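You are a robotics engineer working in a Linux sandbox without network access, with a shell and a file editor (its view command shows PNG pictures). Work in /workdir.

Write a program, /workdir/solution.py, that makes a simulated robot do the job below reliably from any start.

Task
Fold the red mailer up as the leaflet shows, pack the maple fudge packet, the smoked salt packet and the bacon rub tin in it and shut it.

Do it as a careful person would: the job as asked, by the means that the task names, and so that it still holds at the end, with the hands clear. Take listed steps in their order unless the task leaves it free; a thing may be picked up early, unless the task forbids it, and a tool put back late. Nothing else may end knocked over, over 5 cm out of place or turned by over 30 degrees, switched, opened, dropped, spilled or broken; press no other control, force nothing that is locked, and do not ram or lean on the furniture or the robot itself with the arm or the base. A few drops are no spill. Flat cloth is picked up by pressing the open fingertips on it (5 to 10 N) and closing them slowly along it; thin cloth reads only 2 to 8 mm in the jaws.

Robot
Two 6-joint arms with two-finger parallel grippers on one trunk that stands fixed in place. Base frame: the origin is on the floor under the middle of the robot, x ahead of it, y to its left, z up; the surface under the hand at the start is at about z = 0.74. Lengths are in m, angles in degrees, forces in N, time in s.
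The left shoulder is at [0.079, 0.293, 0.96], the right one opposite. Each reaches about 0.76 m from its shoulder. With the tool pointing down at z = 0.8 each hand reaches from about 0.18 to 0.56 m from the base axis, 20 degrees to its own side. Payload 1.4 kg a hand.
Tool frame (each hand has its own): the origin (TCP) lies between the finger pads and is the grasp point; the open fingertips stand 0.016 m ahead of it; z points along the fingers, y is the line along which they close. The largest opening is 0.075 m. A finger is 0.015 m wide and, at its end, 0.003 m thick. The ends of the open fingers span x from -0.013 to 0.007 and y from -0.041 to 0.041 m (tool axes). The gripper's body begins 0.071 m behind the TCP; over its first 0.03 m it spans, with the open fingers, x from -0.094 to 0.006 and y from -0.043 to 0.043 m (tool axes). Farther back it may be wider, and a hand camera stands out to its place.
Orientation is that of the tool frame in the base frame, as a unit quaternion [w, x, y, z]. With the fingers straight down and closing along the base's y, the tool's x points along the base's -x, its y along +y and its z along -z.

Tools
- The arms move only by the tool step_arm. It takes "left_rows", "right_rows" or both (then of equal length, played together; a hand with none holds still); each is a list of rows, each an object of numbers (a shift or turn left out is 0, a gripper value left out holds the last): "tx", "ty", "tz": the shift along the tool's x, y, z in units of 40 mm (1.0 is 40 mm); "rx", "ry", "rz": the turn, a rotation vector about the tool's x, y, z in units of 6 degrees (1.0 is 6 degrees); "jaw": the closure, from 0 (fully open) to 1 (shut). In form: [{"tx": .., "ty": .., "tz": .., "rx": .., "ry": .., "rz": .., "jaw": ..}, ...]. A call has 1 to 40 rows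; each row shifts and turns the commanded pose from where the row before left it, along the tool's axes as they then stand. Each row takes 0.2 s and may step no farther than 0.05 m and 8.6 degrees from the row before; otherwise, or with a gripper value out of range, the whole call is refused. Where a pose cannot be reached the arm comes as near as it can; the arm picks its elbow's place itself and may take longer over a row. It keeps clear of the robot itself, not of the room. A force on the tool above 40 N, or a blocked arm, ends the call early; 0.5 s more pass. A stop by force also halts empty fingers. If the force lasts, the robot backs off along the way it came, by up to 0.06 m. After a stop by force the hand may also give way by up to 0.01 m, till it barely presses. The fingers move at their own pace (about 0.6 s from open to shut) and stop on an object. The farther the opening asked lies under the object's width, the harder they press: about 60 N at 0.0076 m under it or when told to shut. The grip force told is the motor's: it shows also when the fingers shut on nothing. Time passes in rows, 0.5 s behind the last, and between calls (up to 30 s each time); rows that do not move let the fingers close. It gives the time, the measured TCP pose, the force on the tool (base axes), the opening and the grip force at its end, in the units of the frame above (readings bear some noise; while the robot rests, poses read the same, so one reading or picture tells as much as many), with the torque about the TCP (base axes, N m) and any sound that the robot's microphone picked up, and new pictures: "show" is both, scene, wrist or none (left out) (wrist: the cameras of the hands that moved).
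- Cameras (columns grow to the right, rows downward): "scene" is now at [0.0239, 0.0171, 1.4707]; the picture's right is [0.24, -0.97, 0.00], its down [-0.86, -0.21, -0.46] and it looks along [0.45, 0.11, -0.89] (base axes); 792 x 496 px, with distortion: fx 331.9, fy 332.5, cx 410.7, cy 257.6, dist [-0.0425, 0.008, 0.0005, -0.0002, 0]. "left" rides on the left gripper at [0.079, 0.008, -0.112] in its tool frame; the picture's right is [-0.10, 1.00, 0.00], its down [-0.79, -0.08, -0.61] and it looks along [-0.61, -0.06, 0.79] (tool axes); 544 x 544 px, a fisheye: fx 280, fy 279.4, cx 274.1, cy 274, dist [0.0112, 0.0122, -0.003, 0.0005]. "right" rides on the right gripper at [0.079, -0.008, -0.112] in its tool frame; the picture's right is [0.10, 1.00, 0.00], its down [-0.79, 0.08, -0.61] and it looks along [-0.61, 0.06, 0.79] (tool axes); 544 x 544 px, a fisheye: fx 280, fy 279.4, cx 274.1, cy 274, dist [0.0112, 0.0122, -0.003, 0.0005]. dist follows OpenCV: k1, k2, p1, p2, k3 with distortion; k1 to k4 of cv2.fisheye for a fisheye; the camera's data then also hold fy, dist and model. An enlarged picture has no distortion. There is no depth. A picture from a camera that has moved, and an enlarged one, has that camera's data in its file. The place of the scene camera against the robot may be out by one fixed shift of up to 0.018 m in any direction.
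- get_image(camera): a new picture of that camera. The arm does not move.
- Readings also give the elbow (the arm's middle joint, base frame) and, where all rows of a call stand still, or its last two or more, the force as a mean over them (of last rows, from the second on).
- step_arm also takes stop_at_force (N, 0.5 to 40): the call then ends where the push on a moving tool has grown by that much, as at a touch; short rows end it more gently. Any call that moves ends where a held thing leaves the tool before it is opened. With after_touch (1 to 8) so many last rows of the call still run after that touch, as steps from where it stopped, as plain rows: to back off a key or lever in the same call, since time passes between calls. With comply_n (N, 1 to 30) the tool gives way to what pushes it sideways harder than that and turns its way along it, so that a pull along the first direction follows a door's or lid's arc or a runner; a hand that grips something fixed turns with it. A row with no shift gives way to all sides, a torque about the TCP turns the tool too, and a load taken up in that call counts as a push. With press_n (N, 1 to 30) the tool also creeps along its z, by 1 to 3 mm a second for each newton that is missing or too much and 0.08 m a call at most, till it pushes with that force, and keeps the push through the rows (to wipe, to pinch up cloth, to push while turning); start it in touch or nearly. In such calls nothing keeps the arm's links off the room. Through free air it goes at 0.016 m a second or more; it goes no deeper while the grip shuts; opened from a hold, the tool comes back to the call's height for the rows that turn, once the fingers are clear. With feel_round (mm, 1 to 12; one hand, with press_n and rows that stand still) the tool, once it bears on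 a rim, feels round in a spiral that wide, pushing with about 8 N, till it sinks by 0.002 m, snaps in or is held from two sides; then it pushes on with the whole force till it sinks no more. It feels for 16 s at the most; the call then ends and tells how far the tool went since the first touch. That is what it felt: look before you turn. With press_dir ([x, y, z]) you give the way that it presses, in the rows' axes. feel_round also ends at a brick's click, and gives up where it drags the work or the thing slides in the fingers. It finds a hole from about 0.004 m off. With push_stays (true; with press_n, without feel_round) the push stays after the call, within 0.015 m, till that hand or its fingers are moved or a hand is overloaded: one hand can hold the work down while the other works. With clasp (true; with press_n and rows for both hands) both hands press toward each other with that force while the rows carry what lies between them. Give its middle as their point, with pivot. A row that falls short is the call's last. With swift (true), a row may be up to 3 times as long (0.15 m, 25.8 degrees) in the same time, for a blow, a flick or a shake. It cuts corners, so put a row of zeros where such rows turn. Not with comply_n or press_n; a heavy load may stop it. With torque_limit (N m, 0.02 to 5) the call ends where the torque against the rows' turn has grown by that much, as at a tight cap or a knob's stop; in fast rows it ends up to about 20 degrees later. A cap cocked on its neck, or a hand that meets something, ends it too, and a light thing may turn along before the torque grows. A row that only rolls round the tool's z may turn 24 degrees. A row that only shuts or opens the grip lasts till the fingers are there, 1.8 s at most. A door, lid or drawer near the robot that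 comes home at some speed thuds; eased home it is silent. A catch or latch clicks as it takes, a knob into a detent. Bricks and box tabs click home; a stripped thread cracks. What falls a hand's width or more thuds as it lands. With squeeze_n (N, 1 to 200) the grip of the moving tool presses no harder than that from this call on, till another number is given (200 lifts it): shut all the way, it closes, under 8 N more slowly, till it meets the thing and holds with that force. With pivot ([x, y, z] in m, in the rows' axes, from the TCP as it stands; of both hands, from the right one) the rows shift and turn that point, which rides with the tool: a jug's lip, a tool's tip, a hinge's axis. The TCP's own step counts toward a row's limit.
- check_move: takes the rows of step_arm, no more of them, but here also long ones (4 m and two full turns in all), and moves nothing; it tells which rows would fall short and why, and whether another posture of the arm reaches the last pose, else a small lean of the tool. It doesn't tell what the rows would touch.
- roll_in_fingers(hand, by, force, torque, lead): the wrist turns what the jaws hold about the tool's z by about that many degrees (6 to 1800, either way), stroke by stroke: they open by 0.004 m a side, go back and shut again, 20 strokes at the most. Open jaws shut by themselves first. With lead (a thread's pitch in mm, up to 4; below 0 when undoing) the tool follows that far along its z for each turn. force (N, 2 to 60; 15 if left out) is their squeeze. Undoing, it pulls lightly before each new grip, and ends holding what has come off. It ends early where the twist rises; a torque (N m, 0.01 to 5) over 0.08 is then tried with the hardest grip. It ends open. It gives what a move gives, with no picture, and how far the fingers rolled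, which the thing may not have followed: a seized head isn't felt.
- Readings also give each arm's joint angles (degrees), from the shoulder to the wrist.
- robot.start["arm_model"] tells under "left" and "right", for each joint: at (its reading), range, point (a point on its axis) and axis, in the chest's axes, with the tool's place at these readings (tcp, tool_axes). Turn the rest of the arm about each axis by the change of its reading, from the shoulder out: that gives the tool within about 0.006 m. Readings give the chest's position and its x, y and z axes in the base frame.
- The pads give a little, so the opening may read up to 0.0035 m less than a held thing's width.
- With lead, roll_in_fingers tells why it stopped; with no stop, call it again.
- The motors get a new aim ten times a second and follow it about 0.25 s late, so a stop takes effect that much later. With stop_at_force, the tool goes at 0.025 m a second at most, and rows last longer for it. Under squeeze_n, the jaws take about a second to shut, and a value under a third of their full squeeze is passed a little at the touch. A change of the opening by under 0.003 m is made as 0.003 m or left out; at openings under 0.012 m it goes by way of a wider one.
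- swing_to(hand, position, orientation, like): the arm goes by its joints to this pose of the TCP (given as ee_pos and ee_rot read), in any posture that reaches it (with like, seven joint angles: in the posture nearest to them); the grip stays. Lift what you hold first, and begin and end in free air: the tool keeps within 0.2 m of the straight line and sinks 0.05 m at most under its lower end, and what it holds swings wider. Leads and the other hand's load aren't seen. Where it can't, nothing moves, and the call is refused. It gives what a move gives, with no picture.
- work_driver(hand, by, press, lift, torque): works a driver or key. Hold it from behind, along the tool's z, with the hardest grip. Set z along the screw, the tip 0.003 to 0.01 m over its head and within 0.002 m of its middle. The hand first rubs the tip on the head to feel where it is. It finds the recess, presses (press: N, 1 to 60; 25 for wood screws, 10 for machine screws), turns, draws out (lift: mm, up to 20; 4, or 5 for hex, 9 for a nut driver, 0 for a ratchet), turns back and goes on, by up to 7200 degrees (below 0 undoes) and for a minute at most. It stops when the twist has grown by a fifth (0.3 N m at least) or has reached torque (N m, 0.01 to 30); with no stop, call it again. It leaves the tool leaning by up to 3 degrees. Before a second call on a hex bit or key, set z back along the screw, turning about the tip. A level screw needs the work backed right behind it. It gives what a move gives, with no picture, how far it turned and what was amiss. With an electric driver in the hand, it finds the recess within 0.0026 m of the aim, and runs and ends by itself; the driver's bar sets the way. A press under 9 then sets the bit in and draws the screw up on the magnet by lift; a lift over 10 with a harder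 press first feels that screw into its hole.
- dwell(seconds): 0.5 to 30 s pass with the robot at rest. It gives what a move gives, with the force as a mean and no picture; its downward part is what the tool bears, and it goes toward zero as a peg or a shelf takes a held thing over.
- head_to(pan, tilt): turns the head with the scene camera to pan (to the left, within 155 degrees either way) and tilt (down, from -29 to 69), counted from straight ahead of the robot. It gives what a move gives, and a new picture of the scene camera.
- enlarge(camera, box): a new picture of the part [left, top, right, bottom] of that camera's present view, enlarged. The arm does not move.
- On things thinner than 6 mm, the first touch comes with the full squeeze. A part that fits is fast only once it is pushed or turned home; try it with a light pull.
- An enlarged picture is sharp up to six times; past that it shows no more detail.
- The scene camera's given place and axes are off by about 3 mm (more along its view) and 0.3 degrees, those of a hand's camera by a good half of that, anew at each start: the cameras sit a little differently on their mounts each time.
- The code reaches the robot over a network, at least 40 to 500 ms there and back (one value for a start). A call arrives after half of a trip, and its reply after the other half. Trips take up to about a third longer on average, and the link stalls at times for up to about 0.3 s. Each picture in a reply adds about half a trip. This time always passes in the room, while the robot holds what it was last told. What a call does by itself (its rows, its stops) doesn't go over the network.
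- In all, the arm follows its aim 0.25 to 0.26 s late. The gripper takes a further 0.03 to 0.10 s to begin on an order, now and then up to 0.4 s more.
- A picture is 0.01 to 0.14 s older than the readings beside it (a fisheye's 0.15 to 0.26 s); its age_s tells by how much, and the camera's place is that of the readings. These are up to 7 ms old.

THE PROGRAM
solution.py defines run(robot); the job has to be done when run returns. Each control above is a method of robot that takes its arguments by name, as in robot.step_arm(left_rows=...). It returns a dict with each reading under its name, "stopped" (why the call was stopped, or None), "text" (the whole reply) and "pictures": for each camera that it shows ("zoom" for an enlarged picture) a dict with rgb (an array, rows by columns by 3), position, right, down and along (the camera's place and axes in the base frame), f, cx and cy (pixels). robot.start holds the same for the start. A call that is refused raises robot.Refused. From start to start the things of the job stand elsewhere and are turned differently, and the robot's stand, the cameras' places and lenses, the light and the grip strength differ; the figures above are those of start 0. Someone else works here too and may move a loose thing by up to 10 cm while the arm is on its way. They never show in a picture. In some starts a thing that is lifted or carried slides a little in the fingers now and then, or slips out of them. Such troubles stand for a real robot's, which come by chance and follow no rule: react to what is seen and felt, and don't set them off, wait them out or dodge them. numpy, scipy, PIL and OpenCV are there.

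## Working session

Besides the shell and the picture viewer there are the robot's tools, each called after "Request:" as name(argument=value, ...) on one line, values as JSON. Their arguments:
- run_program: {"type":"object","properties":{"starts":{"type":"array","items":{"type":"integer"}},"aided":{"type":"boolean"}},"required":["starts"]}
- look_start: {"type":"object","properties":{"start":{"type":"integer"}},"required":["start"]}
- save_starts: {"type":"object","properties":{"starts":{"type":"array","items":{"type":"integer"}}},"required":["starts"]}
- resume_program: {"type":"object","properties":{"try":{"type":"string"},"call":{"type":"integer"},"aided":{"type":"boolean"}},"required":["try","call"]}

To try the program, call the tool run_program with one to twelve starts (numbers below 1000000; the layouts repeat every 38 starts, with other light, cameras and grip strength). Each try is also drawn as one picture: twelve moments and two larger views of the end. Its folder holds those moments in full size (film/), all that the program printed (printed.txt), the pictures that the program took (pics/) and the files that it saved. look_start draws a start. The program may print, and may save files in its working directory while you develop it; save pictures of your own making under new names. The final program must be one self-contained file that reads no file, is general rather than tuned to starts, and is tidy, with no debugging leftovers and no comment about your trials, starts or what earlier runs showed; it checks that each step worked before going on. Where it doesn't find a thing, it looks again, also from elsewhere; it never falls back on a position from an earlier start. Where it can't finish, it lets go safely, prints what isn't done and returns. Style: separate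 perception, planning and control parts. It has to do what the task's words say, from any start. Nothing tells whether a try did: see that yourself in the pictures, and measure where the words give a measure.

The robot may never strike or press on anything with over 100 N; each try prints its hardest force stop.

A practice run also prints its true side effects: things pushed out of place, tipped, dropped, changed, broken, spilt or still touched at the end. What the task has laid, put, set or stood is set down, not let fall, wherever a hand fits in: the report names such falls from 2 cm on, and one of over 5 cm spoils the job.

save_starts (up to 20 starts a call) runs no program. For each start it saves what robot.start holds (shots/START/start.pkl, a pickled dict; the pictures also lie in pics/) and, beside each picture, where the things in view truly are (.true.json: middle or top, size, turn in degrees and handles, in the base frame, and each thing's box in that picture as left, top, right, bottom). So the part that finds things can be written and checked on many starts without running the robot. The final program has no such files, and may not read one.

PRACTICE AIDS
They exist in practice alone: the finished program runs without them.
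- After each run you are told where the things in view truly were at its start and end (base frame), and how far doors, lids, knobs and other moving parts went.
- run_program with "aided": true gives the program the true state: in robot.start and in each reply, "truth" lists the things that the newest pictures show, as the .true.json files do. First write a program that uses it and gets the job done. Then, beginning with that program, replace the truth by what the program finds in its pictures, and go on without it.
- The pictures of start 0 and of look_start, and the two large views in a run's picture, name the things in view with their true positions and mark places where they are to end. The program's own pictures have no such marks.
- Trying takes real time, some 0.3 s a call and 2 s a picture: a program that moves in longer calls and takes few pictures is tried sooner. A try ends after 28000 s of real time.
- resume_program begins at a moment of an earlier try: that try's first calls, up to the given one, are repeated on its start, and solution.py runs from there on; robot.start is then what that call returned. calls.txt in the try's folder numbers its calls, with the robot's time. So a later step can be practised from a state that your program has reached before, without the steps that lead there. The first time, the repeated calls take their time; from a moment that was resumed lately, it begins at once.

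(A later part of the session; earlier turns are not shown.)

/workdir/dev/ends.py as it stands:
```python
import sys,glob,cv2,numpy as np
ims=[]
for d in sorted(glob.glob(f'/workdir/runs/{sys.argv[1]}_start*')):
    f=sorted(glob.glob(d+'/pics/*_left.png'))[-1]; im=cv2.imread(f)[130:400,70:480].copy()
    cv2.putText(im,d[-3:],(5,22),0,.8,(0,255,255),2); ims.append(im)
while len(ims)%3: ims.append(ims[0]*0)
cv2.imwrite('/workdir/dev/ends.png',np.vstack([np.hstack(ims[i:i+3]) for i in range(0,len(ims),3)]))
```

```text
truly, parts that move: red mailer front wall turns from 90 (shut) to 0 (open) degrees: 0 at the start, 0 to 143.4 on the way, 89.4 at the end; red mailer right lid wing turns from 90 (shut) to 0 (open) degrees: 0 at the start, -1.6 to 166.2 on the way, 95.6 at the end; red mailer right back ear turns from 90 (shut) to 0 (open) degrees: 0 at the start, -28.9 to 160.9 on the way, 89.5 at the end; red mailer lid turns from 90 (shut) to 0 (open) degrees: -0 at the start, -18 to 91.5 on the way, 89.9 at the end; red mailer back wall turns from 90 (shut) to 0 (open) degrees: -0 at the start, -0.5 to 148.5 on the way, 90.9 at the end; red mailer right front ear turns from 90 (shut) to 0 (open) degrees: -0 at the start, -14.7 to 158.6 on the way, 89.5 at the end; red mailer left front ear turns from 90 (shut) to 0 (open) degrees: -0 at the start, -14.7 to 160.8 on the way, 89.6 at the end; red mailer tuck flap turns from 90 (shut) to 0 (open) degrees: -0 at the start, -0.3 to 140 on the way, 89.7 at the end
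The mailer is folded, packed and shut.

start 829: the program ran to its end; ended at 993 s after 424 calls; force stops 0; side effects: none; picture: runs/084_start829/film.png
truly, at the start (base frame, m): red mailer middle [0.506, -0.077, 0.741], turned 22.0 degrees; maple fudge packet middle [0.524, 0.459, 0.749], turned -155.0 degrees; red mailer inside top [0.505, -0.073, 0.743], turned 22.0 degrees; smoked salt packet middle [0.365, 0.344, 0.749], turned 49.0 degrees; bacon rub tin middle [0.553, -0.264, 0.749], turned -114.0 degrees; red mailer left inner wall middle [0.322, -0.153, 0.741], turned to 0.0 degrees (shut 90.0, open 0.0); red mailer left wall top middle [0.354, -0.14, 0.741], turned to 0.0 degrees (shut 90.0, open 0.0); red mailer left back ear middle [0.362, -0.043, 0.741], turned to 0.0 degrees (shut 90.0, open 0.0); red mailer left outer wall middle [0.386, -0.127, 0.741], turned to -0.0 degrees (shut 90.0, open 0.0); red mailer left lid wing middle [0.338, 0.043, 0.741], turned to 0.0 degrees (shut 90.0, open 0.0); red mailer left front ear middle [0.429, -0.203, 0.741], turned to -0.0 degrees (shut 90.0, open 0.0); red mailer back wall middle [0.473, 0.005, 0.741], turned to -0.0 degrees (shut 90.0, open 0.0); red mailer tuck flap middle [0.408, 0.161, 0.741], turned to -0.0 degrees (shut 90.0, open 0.0); red mailer lid middle [0.44, 0.084, 0.741], turned to -0.0 degrees (shut 90.0, open 0.0); red mailer front wall middle [0.54, -0.158, 0.741], turned to 0.0 degrees (shut 90.0, open 0.0); red mailer right back ear middle [0.584, 0.049, 0.741], turned to 0.0 degrees (shut 90.0, open 0.0)
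truly, at the end (base frame, m): red mailer middle [0.412, -0.011, 0.741], turned -93.0 degrees; maple fudge packet middle [0.416, 0.044, 0.752], turned 177.0 degrees; red mailer inside top [0.416, -0.011, 0.743], turned -93.0 degrees; smoked salt packet middle [0.416, -0.003, 0.752], turned -2.0 degrees; bacon rub tin middle [0.399, -0.06, 0.752], turned -86.0 degrees; large drip ring middle [0.379, -0.574, 0.746], turned -90.0 degrees; copper coil middle [0.379, 0.669, 0.757], turned -90.0 degrees; coil rest middle [0.379, 0.669, 0.747], turned -90.0 degrees; red mailer right wall top middle [0.407, -0.106, 0.805], turned to 86.8 degrees (shut 90.0, open 0.0); red mailer left wall top middle [0.417, 0.084, 0.804], turned to 92.7 degrees (shut 90.0, open 0.0); red mailer right front ear middle [0.375, -0.104, 0.772], turned to 89.5 degrees (shut 90.0, open 0.0); red mailer right outer wall middle [0.407, -0.109, 0.773], turned to 89.6 degrees (shut 90.0, open 0.0); red mailer left outer wall middle [0.417, 0.087, 0.773], turned to 89.6 degrees (shut 90.0, open 0.0); red mailer right inner wall middle [0.407, -0.102, 0.774], turned to 92.5 degrees (shut 90.0, open 0.0); red mailer left inner wall middle [0.417, 0.08, 0.773], turned to 86.6 degrees (shut 90.0, open 0.0); red mailer right lid wing middle [0.408, -0.095, 0.779], turned to 97.0 degrees (shut 90.0, open 0.0)
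truly, parts that move: red mailer left inner wall turns from 90 (shut) to 0 (open) degrees: 0 at the start, -0.1 to 105.7 on the way, 86.6 at the end; red mailer left wall top turns from 90 (shut) to 0 (open) degrees: 0 at the start, -0.5 to 98.1 on the way, 92.7 at the end; red mailer left back ear turns from 90 (shut) to 0 (open) degrees: 0 at the start, -27.8 to 156.8 on the way, 90 at the end; red mailer left outer wall turns from 90 (shut) to 0 (open) degrees: -0 at the start, -0.1 to 90.4 on the way, 89.6 at the end; red mailer left lid wing turns from 90 (shut) to 0 (open) degrees: 0 at the start, 0 to 170 on the way, 99.6 at the end; red mailer left front ear turns from 90 (shut) to 0 (open) degrees: -0 at the start, -19.2 to 163.5 on the way, 89.5 at the end; red mailer back wall turns from 90 (shut) to 0 (open) degrees: -0 at the start, -0.1 to 148.3 on the way, 90.9 at the end; red mailer tuck flap turns from 90 (shut) to 0 (open) degrees: -0 at the start, -0 to 115.4 on the way, 88.1 at the end
The mailer is folded, packed and shut.

start 830: the program ran to its end; ended at 970 s after 419 calls; force stops 0; side effects: none; picture: runs/084_start830/film.png
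truly, at the start (base frame, m): red mailer middle [0.35, -0.097, 0.741], turned -82.0 degrees; maple fudge packet middle [0.483, 0.087, 0.749], turned -172.0 degrees; red mailer inside top [0.353, -0.097, 0.743], turned -82.0 degrees; smoked salt packet middle [0.604, 0.186, 0.749], turned -141.0 degrees; bacon rub tin middle [0.37, -0.419, 0.749], turned -3.0 degrees; copper coil middle [0.279, 0.519, 0.757], turned -90.0 degrees; coil rest middle [0.279, 0.519, 0.747], turned -90.0 degrees; coil carrier middle [0.464, 0.519, 0.752], turned -78.0 degrees; red mailer front wall middle [0.263, -0.109, 0.741], turned to 0.0 degrees (shut 90.0, open 0.0); red mailer right front ear middle [0.28, -0.228, 0.741], turned to -0.0 degrees (shut 90.0, open 0.0); red mailer right outer wall middle [0.368, -0.226, 0.741], turned to -0.0 degrees (shut 90.0, open 0.0); red mailer right wall top middle [0.372, -0.26, 0.741], turned to 0.0 degrees (shut 90.0, open 0.0); cooling fan middle [0.509, 0.664, 0.748], turned -84.0 degrees; red mailer back wall middle [0.437, -0.085, 0.741], turned to -0.0 degrees (shut 90.0, open 0.0); red mailer right inner wall middle [0.377, -0.294, 0.741], turned to 0.0 degrees (shut 90.0, open 0.0); red mailer right back ear middle [0.452, -0.204, 0.741], turned to 0.0 degrees (shut 90.0, open 0.0)
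truly, at the end (base frame, m): red mailer middle [0.415, -0.007, 0.741], turned -90.0 degrees; maple fudge packet middle [0.418, 0.049, 0.752], turned 177.0 degrees; red mailer inside top [0.419, -0.007, 0.743], turned -90.0 degrees; smoked salt packet middle [0.414, -0.001, 0.752], turned -179.0 degrees; bacon rub tin middle [0.407, -0.056, 0.752], turned -63.0 degrees; copper coil middle [0.279, 0.519, 0.757], turned -90.0 degrees; coil rest middle [0.279, 0.519, 0.747], turned -90.0 degrees; coil carrier middle [0.464, 0.519, 0.752], turned -78.0 degrees; red mailer right wall top middle [0.416, -0.102, 0.805], turned to 88.7 degrees (shut 90.0, open 0.0); red mailer right outer wall middle [0.416, -0.106, 0.773], turned to 89.6 degrees (shut 90.0, open 0.0); red mailer left wall top middle [0.415, 0.088, 0.804], turned to 90.7 degrees (shut 90.0, open 0.0); red mailer right inner wall middle [0.416, -0.099, 0.774], turned to 90.7 degrees (shut 90.0, open 0.0); red mailer right lid wing middle [0.417, -0.092, 0.779], turned to 94.1 degrees (shut 90.0, open 0.0); red mailer left outer wall middle [0.415, 0.091, 0.773], turned to 89.6 degrees (shut 90.0, open 0.0); red mailer left inner wall middle [0.415, 0.084, 0.773], turned to 88.6 degrees (shut 90.0, open 0.0); large drip ring middle [0.279, -0.724, 0.746], turned -90.0 degrees
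truly, parts that move: red mailer front wall turns from 90 (shut) to 0 (open) degrees: 0 at the start, 0 to 144.9 on the way, 89.4 at the end; red mailer right front ear turns from 90 (shut) to 0 (open) degrees: -0 at the start, -19.2 to 161.6 on the way, 89.5 at the end; red mailer right outer wall turns from 90 (shut) to 0 (open) degrees: -0 at the start, -0 to 90 on the way, 89.6 at the end; red mailer right wall top turns from 90 (shut) to 0 (open) degrees: 0 at the start, -0.1 to 96.4 on the way, 88.7 at the end; red mailer back wall turns from 90 (shut) to 0 (open) degrees: -0 at the start, -0.5 to 149.7 on the way, 90.9 at the end; red mailer right inner wall turns from 90 (shut) to 0 (open) degrees: 0 at the start, -0.1 to 109.1 on the way, 90.7 at the end; red mailer right back ear turns from 90 (shut) to 0 (open) degrees: 0 at the start, -33.7 to 161.5 on the way, 89.5 at the end; red mailer left front ear turns from 90 (shut) to 0 (open) degrees: -0 at the start, -19.2 to 159.2 on the way, 89.5 at the end
The mailer is folded, packed and shut.

start 831: the program ran to its end; ended at 1026 s after 449 calls; force stops 0; side effects: none; picture: runs/084_start831/film.png
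truly, at the start (base frame, m): red mailer middle [0.29, 0.03, 0.741], turned -28.0 degrees; maple fudge packet middle [0.298, 0.349, 0.749], turned -15.0 degrees; red mailer inside top [0.292, 0.033, 0.743], turned -28.0 degrees; smoked salt packet middle [0.442, 0.374, 0.749], turned 152.0 degrees; bacon rub tin middle [0.234, -0.137, 0.749], turned -131.0 degrees; red mailer front wall middle [0.249, -0.048, 0.741], turned to 0.0 degrees (shut 90.0, open 0.0); red mailer left lid wing middle [0.276, 0.236, 0.741], turned to 0.0 degrees (shut 90.0, open 0.0); red mailer right front ear middle [0.355, -0.103, 0.741], turned to -0.0 degrees (shut 90.0, open 0.0); red mailer left front ear middle [0.144, 0.01, 0.741], turned to -0.0 degrees (shut 90.0, open 0.0); red mailer right outer wall middle [0.405, -0.032, 0.741], turned to -0.0 degrees (shut 90.0, open 0.0); red mailer back wall middle [0.332, 0.107, 0.741], turned to -0.0 degrees (shut 90.0, open 0.0); red mailer left outer wall middle [0.176, 0.091, 0.741], turned to -0.0 degrees (shut 90.0, open 0.0); red mailer left back ear middle [0.226, 0.163, 0.741], turned to 0.0 degrees (shut 90.0, open 0.0); red mailer lid middle [0.373, 0.183, 0.741], turned to -0.0 degrees (shut 90.0, open 0.0); red mailer tuck flap middle [0.412, 0.256, 0.741], turned to -0.0 degrees (shut 90.0, open 0.0); red mailer right wall top middle [0.435, -0.048, 0.741], turned to 0.0 degrees (shut 90.0, open 0.0)
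truly, at the end (base frame, m): red mailer middle [0.409, 0.002, 0.741], turned -90.0 degrees; maple fudge packet middle [0.41, 0.057, 0.752], turned -3.0 degrees; red mailer inside top [0.413, 0.002, 0.743], turned -90.0 degrees; smoked salt packet middle [0.407, 0.008, 0.752], turned -180.0 degrees; bacon rub tin middle [0.401, -0.046, 0.752], turned 137.0 degrees; large drip ring middle [0.229, -0.524, 0.746], turned -90.0 degrees; pan support middle [0.409, -0.531, 0.767], turned -90.0 degrees; chrome bezel middle [0.269, -0.674, 0.744], turned -90.0 degrees; large flame cap middle [0.354, -0.671, 0.747], turned -90.0 degrees; red mailer left wall top middle [0.409, 0.097, 0.804], turned to 93.3 degrees (shut 90.0, open 0.0); red mailer right wall top middle [0.409, -0.093, 0.805], turned to 82.6 degrees (shut 90.0, open 0.0); red mailer left front ear middle [0.377, 0.097, 0.772], turned to 89.5 degrees (shut 90.0, open 0.0); red mailer right front ear middle [0.378, -0.093, 0.772], turned to 89.5 degrees (shut 90.0, open 0.0); red mailer left outer wall middle [0.409, 0.101, 0.773], turned to 89.6 degrees (shut 90.0, open 0.0); red mailer right outer wall middle [0.409, -0.096, 0.773], turned to 89.6 degrees (shut 90.0, open 0.0); red mailer left inner wall middle [0.409, 0.094, 0.773], turned to 86.1 degrees (shut 90.0, open 0.0)
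truly, parts that move: red mailer front wall turns from 90 (shut) to 0 (open) degrees: 0 at the start, 0 to 144.9 on the way, 89.5 at the end; red mailer left lid wing turns from 90 (shut) to 0 (open) degrees: 0 at the start, 0 to 169.2 on the way, 98.3 at the end; red mailer right front ear turns from 90 (shut) to 0 (open) degrees: -0 at the start, -19.4 to 165.3 on the way, 89.5 at the end; red mailer left front ear turns from 90 (shut) to 0 (open) degrees: -0 at the start, -52.6 to 161.2 on the way, 89.5 at the end; red mailer right outer wall turns from 90 (shut) to 0 (open) degrees: -0 at the start, -0 to 90 on the way, 89.6 at the end; red mailer back wall turns from 90 (shut) to 0 (open) degrees: -0 at the start, -0.3 to 148.1 on the way, 90.9 at the end; red mailer left outer wall turns from 90 (shut) to 0 (open) degrees: -0 at the start, -0.9 to 90.4 on the way, 89.6 at the end; red mailer left back ear turns from 90 (shut) to 0 (open) degrees: 0 at the start, -27.8 to 159.4 on the way, 90 at the end
The mailer is folded, packed and shut.

start 832: the program ran to its end; ended at 1074 s after 441 calls; force stops 2, the hardest at 40 N; side effects: none; picture: runs/084_start832/film.png
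truly, at the start (base frame, m): red mailer middle [0.429, -0.013, 0.741], turned -76.0 degrees; maple fudge packet middle [0.623, 0.214, 0.749], turned -144.0 degrees; red mailer inside top [0.433, -0.012, 0.743], turned -76.0 degrees; smoked salt packet middle [0.537, 0.331, 0.749], turned 117.0 degrees; bacon rub tin middle [0.362, -0.271, 0.749], turned -15.0 degrees; red mailer right front ear middle [0.375, -0.151, 0.741], turned to -0.0 degrees (shut 90.0, open 0.0); red mailer front wall middle [0.344, -0.035, 0.741], turned to 0.0 degrees (shut 90.0, open 0.0); red mailer left front ear middle [0.315, 0.082, 0.741], turned to -0.0 degrees (shut 90.0, open 0.0); red mailer left wall top middle [0.388, 0.147, 0.741], turned to 0.0 degrees (shut 90.0, open 0.0); red mailer left inner wall middle [0.379, 0.18, 0.741], turned to 0.0 degrees (shut 90.0, open 0.0); red mailer left outer wall middle [0.396, 0.113, 0.741], turned to -0.0 degrees (shut 90.0, open 0.0); red mailer right outer wall middle [0.461, -0.139, 0.741], turned to -0.0 degrees (shut 90.0, open 0.0); red mailer right wall top middle [0.47, -0.173, 0.741], turned to 0.0 degrees (shut 90.0, open 0.0); red mailer right inner wall middle [0.478, -0.206, 0.741], turned to 0.0 degrees (shut 90.0, open 0.0); red mailer left back ear middle [0.483, 0.125, 0.741], turned to 0.0 degrees (shut 90.0, open 0.0); red mailer right back ear middle [0.543, -0.108, 0.741], turned to 0.0 degrees (shut 90.0, open 0.0)
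truly, at the end (base frame, m): red mailer middle [0.404, 0.003, 0.741], turned -92.0 degrees; maple fudge packet middle [0.408, 0.06, 0.752], turned 177.0 degrees; red mailer inside top [0.408, 0.003, 0.743], turned -92.0 degrees; smoked salt packet middle [0.406, 0.013, 0.752], turned 178.0 degrees; bacon rub tin middle [0.392, -0.046, 0.752], turned 14.0 degrees; copper coil middle [0.329, 0.619, 0.757], turned -90.0 degrees; coil rest middle [0.329, 0.619, 0.747], turned -90.0 degrees; large drip ring middle [0.329, -0.624, 0.746], turned -90.0 degrees; red mailer right wall top middle [0.4, -0.092, 0.805], turned to 86.9 degrees (shut 90.0, open 0.0); red mailer left wall top middle [0.407, 0.098, 0.805], turned to 88.4 degrees (shut 90.0, open 0.0); red mailer left front ear middle [0.375, 0.099, 0.772], turned to 89.5 degrees (shut 90.0, open 0.0); red mailer right front ear middle [0.369, -0.091, 0.772], turned to 89.5 degrees (shut 90.0, open 0.0); red mailer right outer wall middle [0.4, -0.096, 0.773], turned to 89.6 degrees (shut 90.0, open 0.0); red mailer left outer wall middle [0.407, 0.101, 0.773], turned to 89.6 degrees (shut 90.0, open 0.0); pan support middle [0.509, -0.631, 0.767], turned -90.0 degrees; red mailer right inner wall middle [0.401, -0.088, 0.774], turned to 92.4 degrees (shut 90.0, open 0.0)
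truly, parts that move: red mailer right front ear turns from 90 (shut) to 0 (open) degrees: -0 at the start, -15.4 to 166.3 on the way, 89.5 at the end; red mailer front wall turns from 90 (shut) to 0 (open) degrees: 0 at the start, 0 to 143.6 on the way, 89.5 at the end; red mailer left front ear turns from 90 (shut) to 0 (open) degrees: -0 at the start, -15.4 to 162.1 on the way, 89.5 at the end; red mailer left wall top turns from 90 (shut) to 0 (open) degrees: 0 at the start, -0.5 to 96.6 on the way, 88.4 at the end; red mailer left inner wall turns from 90 (shut) to 0 (open) degrees: 0 at the start, -0.1 to 110.9 on the way, 90.9 at the end; red mailer left outer wall turns from 90 (shut) to 0 (open) degrees: -0 at the start, -0.1 to 90.4 on the way, 89.6 at the end; red mailer right outer wall turns from 90 (shut) to 0 (open) degrees: -0 at the start, -0 to 90.4 on the way, 89.6 at the end; red mailer right wall top turns from 90 (shut) to 0 (open) degrees: 0 at the start, 0 to 91.4 on the way, 86.9 at the end
While trying to fold the right side: stopped in row 7 (right hand): the force on the tool passed its limit at 40 N (the readings are from after the stop); the commanded pose is now the measured one
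While trying to fold the left side: stopped in row 13 (left hand): the force on the tool passed its limit at 40 N (the readings are from after the stop); the commanded pose is now the measured one
The mailer is folded, packed and shut.

start 833: the program ran to its end; ended at 964 s after 427 calls; force stops 0; side effects: none; picture: runs/084_start833/film.png
truly, at the start (base frame, m): red mailer middle [0.419, -0.194, 0.741], turned -1.0 degrees; maple fudge packet middle [0.411, 0.318, 0.749], turned 11.0 degrees; red mailer inside top [0.419, -0.19, 0.743], turned -1.0 degrees; smoked salt packet middle [0.363, 0.155, 0.749], turned -20.0 degrees; bacon rub tin middle [0.334, -0.456, 0.749], turned 98.0 degrees; red mailer front wall middle [0.417, -0.282, 0.741], turned to 0.0 degrees (shut 90.0, open 0.0); red mailer left outer wall middle [0.289, -0.192, 0.741], turned to -0.0 degrees (shut 90.0, open 0.0); red mailer left front ear middle [0.297, -0.279, 0.741], turned to -0.0 degrees (shut 90.0, open 0.0); red mailer left wall top middle [0.254, -0.192, 0.741], turned to -0.0 degrees (shut 90.0, open 0.0); red mailer back wall middle [0.42, -0.106, 0.741], turned to -0.0 degrees (shut 90.0, open 0.0); red mailer left back ear middle [0.3, -0.106, 0.741], turned to 0.0 degrees (shut 90.0, open 0.0); red mailer left inner wall middle [0.22, -0.191, 0.741], turned to -0.0 degrees (shut 90.0, open 0.0); red mailer left lid wing middle [0.311, -0.018, 0.741], turned to 0.0 degrees (shut 90.0, open 0.0); red mailer right front ear middle [0.537, -0.283, 0.741], turned to -0.0 degrees (shut 90.0, open 0.0); red mailer right outer wall middle [0.549, -0.196, 0.741], turned to -0.0 degrees (shut 90.0, open 0.0); red mailer right back ear middle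 [0.54, -0.11, 0.741], turned to 0.0 degrees (shut 90.0, open 0.0)
truly, at the end (base frame, m): red mailer middle [0.404, -0.008, 0.741], turned -93.0 degrees; maple fudge packet middle [0.407, 0.047, 0.752], turned -5.0 degrees; red mailer inside top [0.408, -0.008, 0.743], turned -93.0 degrees; smoked salt packet middle [0.404, -0.001, 0.752], turned -3.0 degrees; bacon rub tin middle [0.389, -0.062, 0.752], turned -144.0 degrees; copper coil middle [0.329, 0.569, 0.757], turned -90.0 degrees; coil rest middle [0.329, 0.569, 0.747], turned -90.0 degrees; large drip ring middle [0.329, -0.674, 0.746], turned -90.0 degrees; coil carrier middle [0.514, 0.569, 0.752], turned -78.0 degrees; red mailer right wall top middle [0.399, -0.103, 0.805], turned to 88.3 degrees (shut 90.0, open 0.0); red mailer right front ear middle [0.368, -0.102, 0.772], turned to 89.5 degrees (shut 90.0, open 0.0); red mailer right outer wall middle [0.399, -0.106, 0.773], turned to 89.6 degrees (shut 90.0, open 0.0); red mailer left wall top middle [0.408, 0.087, 0.805], turned to 88.7 degrees (shut 90.0, open 0.0); red mailer right inner wall middle [0.4, -0.099, 0.774], turned to 91.0 degrees (shut 90.0, open 0.0); red mailer left front ear middle [0.377, 0.088, 0.772], turned to 90.0 degrees (shut 90.0, open 0.0); red mailer right lid wing middle [0.401, -0.094, 0.779], turned to 93.3 degrees (shut 90.0, open 0.0)
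truly, parts that move: red mailer front wall turns from 90 (shut) to 0 (open) degrees: 0 at the start, 0 to 144.2 on the way, 89.5 at the end; red mailer left outer wall turns from 90 (shut) to 0 (open) degrees: -0 at the start, -0.2 to 90.5 on the way, 89.6 at the end; red mailer left front ear turns from 90 (shut) to 0 (open) degrees: -0 at the start, -17.4 to 166.1 on the way, 90 at the end; red mailer left wall top turns from 90 (shut) to 0 (open) degrees: -0 at the start, -0.5 to 93.2 on the way, 88.7 at the end; red mailer back wall turns from 90 (shut) to 0 (open) degrees: -0 at the start, -0.2 to 149.5 on the way, 90.9 at the end; red mailer left back ear turns from 90 (shut) to 0 (open) degrees: 0 at the start, -32.9 to 165.2 on the way, 90 at the end; red mailer left inner wall turns from 90 (shut) to 0 (open) degrees: -0 at the start, -0 to 112.1 on the way, 90.6 at the end; red mailer left lid wing turns from 90 (shut) to 0 (open) degrees: 0 at the start, -0.3 to 164.8 on the way, 95.6 at the end
The mailer is folded, packed and shut.

start 834: the program ran to its end; ended at 984 s after 431 calls; force stops 0; side effects: none; picture: runs/084_start834/film.png
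truly, at the start (base frame, m): red mailer middle [0.348, 0.005, 0.741], turned -111.0 degrees; maple fudge packet middle [0.404, 0.346, 0.749], turned 92.0 degrees; red mailer inside top [0.351, 0.003, 0.743], turned -111.0 degrees; smoked salt packet middle [0.508, 0.181, 0.749], turned -87.0 degrees; bacon rub tin middle [0.641, -0.259, 0.749], turned 8.0 degrees; red mailer right outer wall middle [0.301, -0.117, 0.741], turned to -0.0 degrees (shut 90.0, open 0.0); red mailer right wall top middle [0.288, -0.149, 0.741], turned to 0.0 degrees (shut 90.0, open 0.0); red mailer right back ear middle [0.385, -0.138, 0.741], turned to 0.0 degrees (shut 90.0, open 0.0); red mailer right front ear middle [0.224, -0.076, 0.741], turned to -0.0 degrees (shut 90.0, open 0.0); red mailer right inner wall middle [0.276, -0.181, 0.741], turned to 0.0 degrees (shut 90.0, open 0.0); red mailer back wall middle [0.43, -0.027, 0.741], turned to -0.0 degrees (shut 90.0, open 0.0); red mailer front wall middle [0.266, 0.036, 0.741], turned to 0.0 degrees (shut 90.0, open 0.0); red mailer left front ear middle [0.31, 0.148, 0.741], turned to -0.0 degrees (shut 90.0, open 0.0); red mailer right lid wing middle [0.471, -0.161, 0.741], turned to 0.0 degrees (shut 90.0, open 0.0); red mailer left outer wall middle [0.394, 0.126, 0.741], turned to -0.0 degrees (shut 90.0, open 0.0); red mailer lid middle [0.51, -0.058, 0.741], turned to -0.0 degrees (shut 90.0, open 0.0)
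truly, at the end (base frame, m): red mailer middle [0.4, -0.009, 0.741], turned -94.0 degrees; maple fudge packet middle [0.407, 0.044, 0.752], turned -5.0 degrees; red mailer inside top [0.404, -0.01, 0.743], turned -94.0 degrees; smoked salt packet middle [0.399, -0.007, 0.752], turned -5.0 degrees; bacon rub tin middle [0.392, -0.059, 0.752], turned 4.0 degrees; copper coil middle [0.329, 0.569, 0.757], turned -90.0 degrees; coil rest middle [0.329, 0.569, 0.747], turned -90.0 degrees; large drip ring middle [0.329, -0.674, 0.746], turned -90.0 degrees; red mailer right wall top middle [0.393, -0.104, 0.805], turned to 89.8 degrees (shut 90.0, open 0.0); coil carrier middle [0.514, 0.569, 0.752], turned -78.0 degrees; red mailer left wall top middle [0.407, 0.086, 0.804], turned to 94.8 degrees (shut 90.0, open 0.0); red mailer right front ear middle [0.361, -0.102, 0.772], turned to 89.5 degrees (shut 90.0, open 0.0); red mailer right outer wall middle [0.393, -0.108, 0.773], turned to 89.6 degrees (shut 90.0, open 0.0); red mailer right inner wall middle [0.393, -0.1, 0.774], turned to 89.5 degrees (shut 90.0, open 0.0); red mailer left outer wall middle [0.408, 0.089, 0.773], turned to 89.6 degrees (shut 90.0, open 0.0); red mailer right lid wing middle [0.395, -0.092, 0.779], turned to 100.2 degrees (shut 90.0, open 0.0)
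truly, parts that move: red mailer right outer wall turns from 90 (shut) to 0 (open) degrees: -0 at the start, -0 to 90 on the way, 89.6 at the end; red mailer right wall top turns from 90 (shut) to 0 (open) degrees: 0 at the start, -0.1 to 92.9 on the way, 89.8 at the end; red mailer right back ear turns from 90 (shut) to 0 (open) degrees: 0 at the start, -30 to 156.7 on the way, 89.5 at the end; red mailer right front ear turns from 90 (shut) to 0 (open) degrees: -0 at the start, -14.9 to 163.2 on the way, 89.5 at the end; red mailer right inner wall turns from 90 (shut) to 0 (open) degrees: 0 at the start, 0 to 110.7 on the way, 89.5 at the end; red mailer back wall turns from 90 (shut) to 0 (open) degrees: -0 at the start, -0.1 to 148.8 on the way, 90.9 at the end; red mailer front wall turns from 90 (shut) to 0 (open) degrees: 0 at the start, 0 to 143.5 on the way, 89.5 at the end; red mailer left front ear turns from 90 (shut) to 0 (open) degrees: -0 at the start, -14.9 to 163.6 on the way, 89.5 at the end
The mailer is folded, packed and shut.

start 835: the program ran to its end; ended at 559 s after 260 calls; force stops 0; side effects: none; picture: runs/084_start835/film.png
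truly, at the start (base frame, m): red mailer middle [0.403, 0.134, 0.741], turned -114.0 degrees; maple fudge packet middle [0.622, 0.246, 0.749], turned 94.0 degrees; red mailer inside top [0.407, 0.132, 0.743], turned -114.0 degrees; smoked salt packet middle [0.339, 0.459, 0.749], turned 170.0 degrees; bacon rub tin middle [0.376, -0.125, 0.749], turned -42.0 degrees; red mailer right front ear middle [0.276, 0.058, 0.741], turned to -0.0 degrees (shut 90.0, open 0.0); red mailer right wall top middle [0.337, -0.018, 0.741], turned to 0.0 degrees (shut 90.0, open 0.0); red mailer right inner wall middle [0.324, -0.049, 0.741], turned to 0.0 degrees (shut 90.0, open 0.0); red mailer right outer wall middle [0.351, 0.014, 0.741], turned to -0.0 degrees (shut 90.0, open 0.0); red mailer right back ear middle [0.435, -0.011, 0.741], turned to 0.0 degrees (shut 90.0, open 0.0); red mailer front wall middle [0.323, 0.169, 0.741], turned to 0.0 degrees (shut 90.0, open 0.0); red mailer left front ear middle [0.372, 0.278, 0.741], turned to -0.0 degrees (shut 90.0, open 0.0); red mailer left outer wall middle [0.455, 0.253, 0.741], turned to -0.0 degrees (shut 90.0, open 0.0); red mailer back wall middle [0.484, 0.098, 0.741], turned to -0.0 degrees (shut 90.0, open 0.0); red mailer left wall top middle [0.469, 0.285, 0.741], turned to 0.0 degrees (shut 90.0, open 0.0); red mailer right lid wing middle [0.519, -0.037, 0.741], turned to 0.0 degrees (shut 90.0, open 0.0)
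truly, at the end (base frame, m): red mailer middle [0.402, 0.133, 0.746], turned -104.0 degrees; maple fudge packet middle [0.621, 0.251, 0.749], turned 89.0 degrees; red mailer inside top [0.405, 0.132, 0.748], turned -104.0 degrees; smoked salt packet middle [0.339, 0.459, 0.749], turned 170.0 degrees; bacon rub tin middle [0.433, -0.342, 0.749], turned 72.0 degrees; red mailer left front ear middle [0.347, 0.27, 0.749], turned to -0.0 degrees (shut 90.0, open 0.0); red mailer left inner wall middle [0.449, 0.326, 0.745], turned to -0.1 degrees (shut 90.0, open 0.0); large drip ring middle [0.329, -0.574, 0.746], turned -90.0 degrees; red mailer left wall top middle [0.441, 0.293, 0.746], turned to -0.2 degrees (shut 90.0, open 0.0); red mailer left outer wall middle [0.433, 0.259, 0.747], turned to -2.0 degrees (shut 90.0, open 0.0); copper coil middle [0.329, 0.669, 0.757], turned -90.0 degrees; red mailer front wall middle [0.317, 0.154, 0.748], turned to 12.5 degrees (shut 90.0, open 0.0); coil rest middle [0.329, 0.669, 0.747], turned -90.0 degrees; pan support middle [0.509, -0.581, 0.767], turned -90.0 degrees; red mailer left back ear middle [0.514, 0.228, 0.753], turned to 0.0 degrees (shut 90.0, open 0.0); chrome bezel middle [0.369, -0.724, 0.744], turned -90.0 degrees
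truly, parts that move: red mailer right front ear turns from 90 (shut) to 0 (open) degrees: -0 at the start, -0 to 0.5 on the way, 0.5 at the end; red mailer right wall top turns from 90 (shut) to 0 (open) degrees: 0 at the start, -0.1 to 0 on the way, 0 at the end; red mailer right inner wall turns from 90 (shut) to 0 (open) degrees: 0 at the start, -0.1 to 0 on the way, -0.1 at the end; red mailer right outer wall turns from 90 (shut) to 0 (open) degrees: -0 at the start, -0 to 1.3 on the way, 1.3 at the end; red mailer right back ear turns from 90 (shut) to 0 (open) degrees: 0 at the start, 0 to 0.2 on the way, 0.2 at the end; red mailer front wall turns from 90 (shut) to 0 (open) degrees: 0 at the start, 0 to 37 on the way, 12.5 at the end; red mailer left front ear turns from 90 (shut) to 0 (open) degrees: -0 at the start, -0 to -0 on the way, -0 at the end; red mailer left outer wall turns from 90 (shut) to 0 (open) degrees: -0 at the start, -2 to 0.2 on the way, -2 at the end
Beginning a step again: could not clear the table
Stopped: could not clear the table. Not done: raise the front wall; raise the back wall; turn the left ears in; turn the right ears in; roll the right side over; roll the left side over; pack the packets and the tin; turn the lid's wings in; bend the tuck flap; shut the lid.

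start 836: the program ran to its end; ended at 1047 s after 454 calls; force stops 0; side effects: none; picture: runs/084_start836/film.png
truly, at the start (base frame, m): red mailer middle [0.306, -0.05, 0.741], turned -80.0 degrees; maple fudge packet middle [0.357, 0.305, 0.749], turned 168.0 degrees; red mailer inside top [0.31, -0.049, 0.743], turned -80.0 degrees; smoked salt packet middle [0.566, 0.141, 0.749], turned 49.0 degrees; bacon rub tin middle [0.506, -0.276, 0.749], turned 109.0 degrees; red mailer right outer wall middle [0.329, -0.178, 0.741], turned to -0.0 degrees (shut 90.0, open 0.0); red mailer front wall middle [0.219, -0.066, 0.741], turned to -0.0 degrees (shut 90.0, open 0.0); red mailer back wall middle [0.393, -0.034, 0.741], turned to -0.0 degrees (shut 90.0, open 0.0); red mailer right front ear middle [0.242, -0.184, 0.741], turned to -0.0 degrees (shut 90.0, open 0.0); red mailer right back ear middle [0.412, -0.153, 0.741], turned to 0.0 degrees (shut 90.0, open 0.0); red mailer right wall top middle [0.335, -0.212, 0.741], turned to 0.0 degrees (shut 90.0, open 0.0); red mailer left inner wall middle [0.27, 0.146, 0.741], turned to 0.0 degrees (shut 90.0, open 0.0); red mailer left wall top middle [0.276, 0.112, 0.741], turned to 0.0 degrees (shut 90.0, open 0.0); red mailer right inner wall middle [0.341, -0.246, 0.741], turned to 0.0 degrees (shut 90.0, open 0.0); red mailer left outer wall middle [0.283, 0.078, 0.741], turned to -0.0 degrees (shut 90.0, open 0.0); red mailer left back ear middle [0.37, 0.083, 0.741], turned to 0.0 degrees (shut 90.0, open 0.0)
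truly, at the end (base frame, m): red mailer middle [0.417, -0.003, 0.741], turned -94.0 degrees; maple fudge packet middle [0.419, 0.053, 0.752], turned 176.0 degrees; red mailer inside top [0.421, -0.003, 0.743], turned -94.0 degrees; smoked salt packet middle [0.417, 0.004, 0.752], turned -3.0 degrees; bacon rub tin middle [0.413, -0.052, 0.752], turned 138.0 degrees; copper coil middle [0.329, 0.569, 0.757], turned -90.0 degrees; coil rest middle [0.329, 0.569, 0.747], turned -90.0 degrees; large drip ring middle [0.329, -0.674, 0.746], turned -90.0 degrees; coil carrier middle [0.514, 0.569, 0.752], turned -78.0 degrees; red mailer left wall top middle [0.424, 0.092, 0.805], turned to 89.8 degrees (shut 90.0, open 0.0); red mailer left front ear middle [0.392, 0.094, 0.772], turned to 89.8 degrees (shut 90.0, open 0.0); red mailer left outer wall middle [0.424, 0.095, 0.773], turned to 89.6 degrees (shut 90.0, open 0.0); red mailer right wall top middle [0.41, -0.098, 0.805], turned to 87.3 degrees (shut 90.0, open 0.0); red mailer left inner wall middle [0.424, 0.088, 0.774], turned to 89.6 degrees (shut 90.0, open 0.0); red mailer left lid wing middle [0.424, 0.082, 0.779], turned to 95.4 degrees (shut 90.0, open 0.0); red mailer right front ear middle [0.379, -0.096, 0.772], turned to 89.5 degrees (shut 90.0, open 0.0)
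truly, parts that move: red mailer right outer wall turns from 90 (shut) to 0 (open) degrees: -0 at the start, -0 to 90.4 on the way, 89.6 at the end; red mailer front wall turns from 90 (shut) to 0 (open) degrees: -0 at the start, -0 to 145.3 on the way, 89.4 at the end; red mailer back wall turns from 90 (shut) to 0 (open) degrees: -0 at the start, -0.8 to 149.5 on the way, 90.9 at the end; red mailer right front ear turns from 90 (shut) to 0 (open) degrees: -0 at the start, -20.2 to 162 on the way, 89.5 at the end; red mailer right back ear turns from 90 (shut) to 0 (open) degrees: 0 at the start, -32.8 to 160.1 on the way, 89.5 at the end; red mailer right wall top turns from 90 (shut) to 0 (open) degrees: 0 at the start, -0.1 to 97.6 on the way, 87.3 at the end; red mailer left inner wall turns from 90 (shut) to 0 (open) degrees: 0 at the start, -0.1 to 106.8 on the way, 89.6 at the end; red mailer left wall top turns from 90 (shut) to 0 (open) degrees: 0 at the start, -0.5 to 97.4 on the way, 89.8 at the end
While trying to fold the right side: the wall is not rolled round the ears
The mailer is folded, packed and shut.

start 837: the program ran to its end; ended at 963 s after 428 calls; force stops 0; side effects: none; picture: runs/084_start837/film.png
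truly, at the start (base frame, m): red mailer middle [0.36, 0.038, 0.741], turned -75.0 degrees; maple fudge packet middle [0.561, 0.24, 0.749], turned -19.0 degrees; red mailer inside top [0.364, 0.039, 0.743], turned -75.0 degrees; smoked salt packet middle [0.3, 0.344, 0.749], turned -52.0 degrees; bacon rub tin middle [0.504, -0.29, 0.749], turned -123.0 degrees; red mailer right front ear middle [0.307, -0.1, 0.741], turned to -0.0 degrees (shut 90.0, open 0.0); red mailer right outer wall middle [0.394, -0.088, 0.741], turned to -0.0 degrees (shut 90.0, open 0.0); red mailer right wall top middle [0.403, -0.121, 0.741], turned to 0.0 degrees (shut 90.0, open 0.0); red mailer right inner wall middle [0.412, -0.154, 0.741], turned to 0.0 degrees (shut 90.0, open 0.0); red mailer front wall middle [0.275, 0.016, 0.741], turned to 0.0 degrees (shut 90.0, open 0.0); red mailer left inner wall middle [0.309, 0.231, 0.741], turned to 0.0 degrees (shut 90.0, open 0.0); red mailer left wall top middle [0.318, 0.197, 0.741], turned to 0.0 degrees (shut 90.0, open 0.0); red mailer left outer wall middle [0.327, 0.164, 0.741], turned to -0.0 degrees (shut 90.0, open 0.0); red mailer right back ear middle [0.475, -0.056, 0.741], turned to 0.0 degrees (shut 90.0, open 0.0); red mailer left back ear middle [0.413, 0.176, 0.741], turned to 0.0 degrees (shut 90.0, open 0.0); red mailer left front ear middle [0.246, 0.132, 0.741], turned to -0.0 degrees (shut 90.0, open 0.0)
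truly, at the end (base frame, m): red mailer middle [0.415, 0.004, 0.741], turned -85.0 degrees; maple fudge packet middle [0.413, 0.061, 0.752], turned 3.0 degrees; red mailer inside top [0.419, 0.005, 0.743], turned -85.0 degrees; smoked salt packet middle [0.415, 0.013, 0.752], turned 5.0 degrees; bacon rub tin middle [0.415, -0.045, 0.752], turned -88.0 degrees; copper coil middle [0.329, 0.619, 0.757], turned -90.0 degrees; coil rest middle [0.329, 0.619, 0.747], turned -90.0 degrees; large drip ring middle [0.329, -0.624, 0.746], turned -90.0 degrees; red mailer right wall top middle [0.422, -0.09, 0.805], turned to 88.3 degrees (shut 90.0, open 0.0); red mailer left wall top middle [0.407, 0.099, 0.804], turned to 92.7 degrees (shut 90.0, open 0.0); red mailer left front ear middle [0.376, 0.097, 0.772], turned to 89.5 degrees (shut 90.0, open 0.0); pan support middle [0.509, -0.631, 0.767], turned -90.0 degrees; red mailer right outer wall middle [0.423, -0.094, 0.773], turned to 89.6 degrees (shut 90.0, open 0.0); red mailer left outer wall middle [0.407, 0.103, 0.773], turned to 89.6 degrees (shut 90.0, open 0.0); red mailer right inner wall middle [0.422, -0.087, 0.774], turned to 91.1 degrees (shut 90.0, open 0.0); red mailer left inner wall middle [0.408, 0.096, 0.773], turned to 86.7 degrees (shut 90.0, open 0.0)
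truly, parts that move: red mailer right front ear turns from 90 (shut) to 0 (open) degrees: -0 at the start, -19.1 to 164.6 on the way, 89.5 at the end; red mailer right outer wall turns from 90 (shut) to 0 (open) degrees: -0 at the start, -0 to 89.9 on the way, 89.6 at the end; red mailer right wall top turns from 90 (shut) to 0 (open) degrees: 0 at the start, -0.1 to 94.9 on the way, 88.3 at the end; red mailer right inner wall turns from 90 (shut) to 0 (open) degrees: 0 at the start, -0.1 to 109.4 on the way, 91.1 at the end; red mailer front wall turns from 90 (shut) to 0 (open) degrees: 0 at the start, 0 to 144.9 on the way, 89.4 at the end; red mailer left inner wall turns from 90 (shut) to 0 (open) degrees: 0 at the start, 0 to 110.6 on the way, 86.7 at the end; red mailer left wall top turns from 90 (shut) to 0 (open) degrees: 0 at the start, -0.5 to 98.3 on the way, 92.7 at the end; red mailer left outer wall turns from 90 (shut) to 0 (open) degrees: -0 at the start, -0.3 to 90.4 on the way, 89.6 at the end
The mailer is folded, packed and shut.
```

```bash
cd /workdir; python dev/ends.py 084; cmp solution.py dev/final_084.py && echo "solution.py is the tested build"
```

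```text
solution.py is the tested build
```

View /workdir/dev/ends.png

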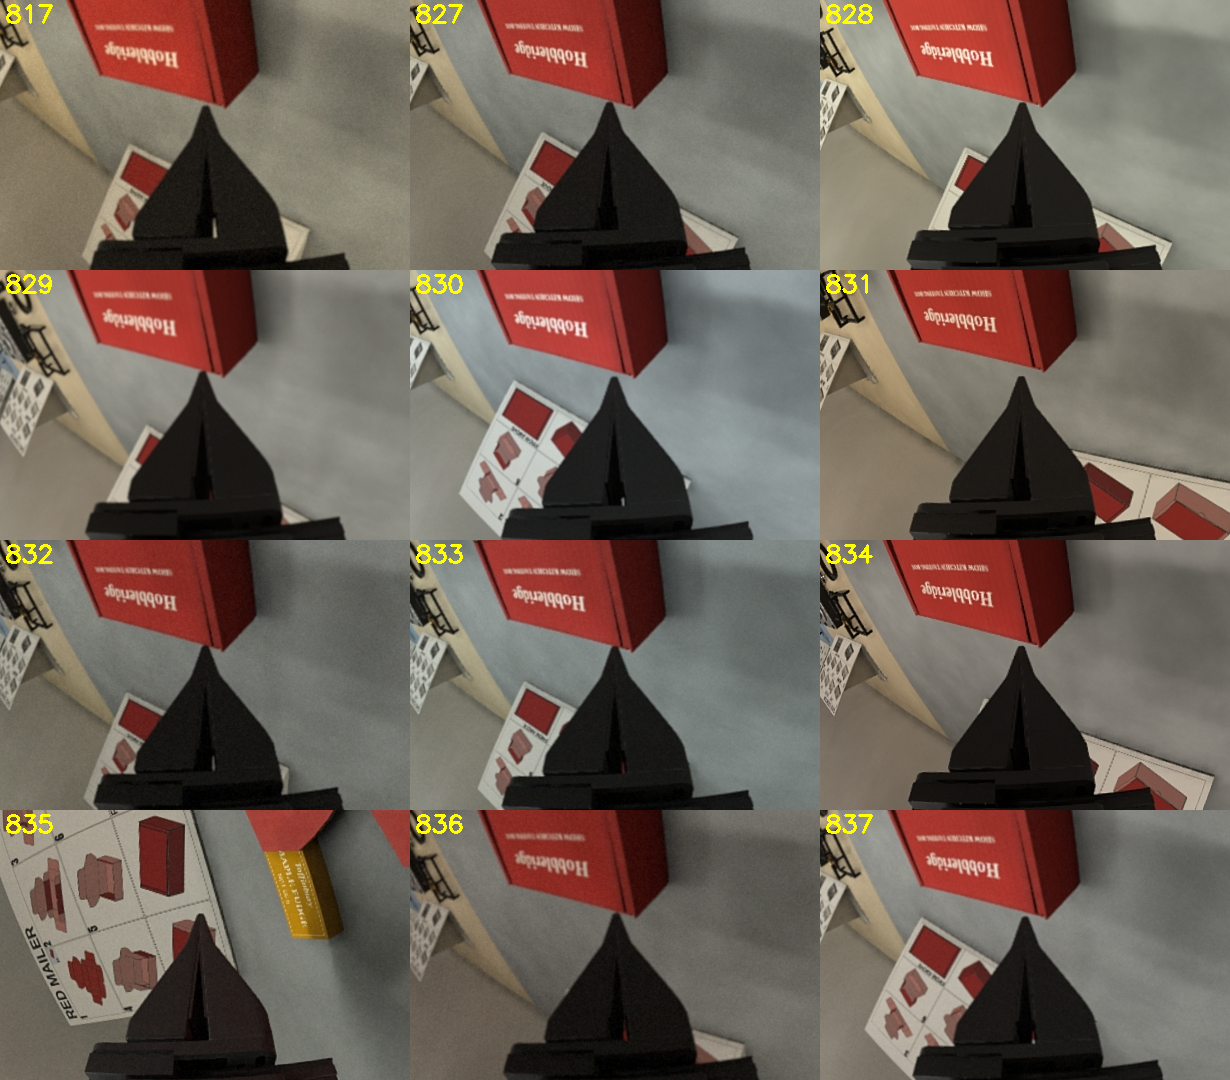

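View /workdir/runs/084_start835/film.png

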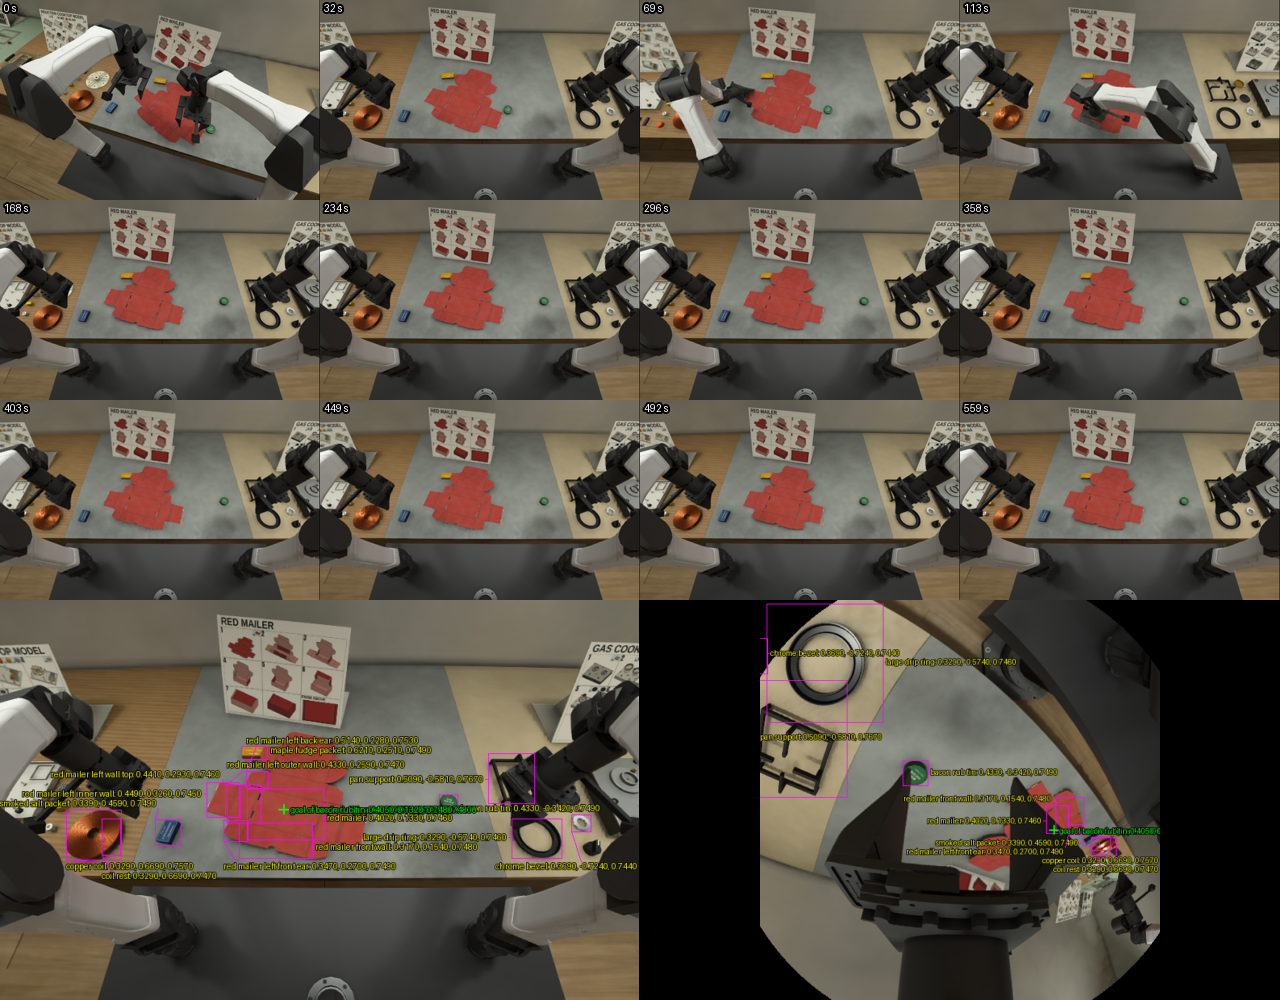

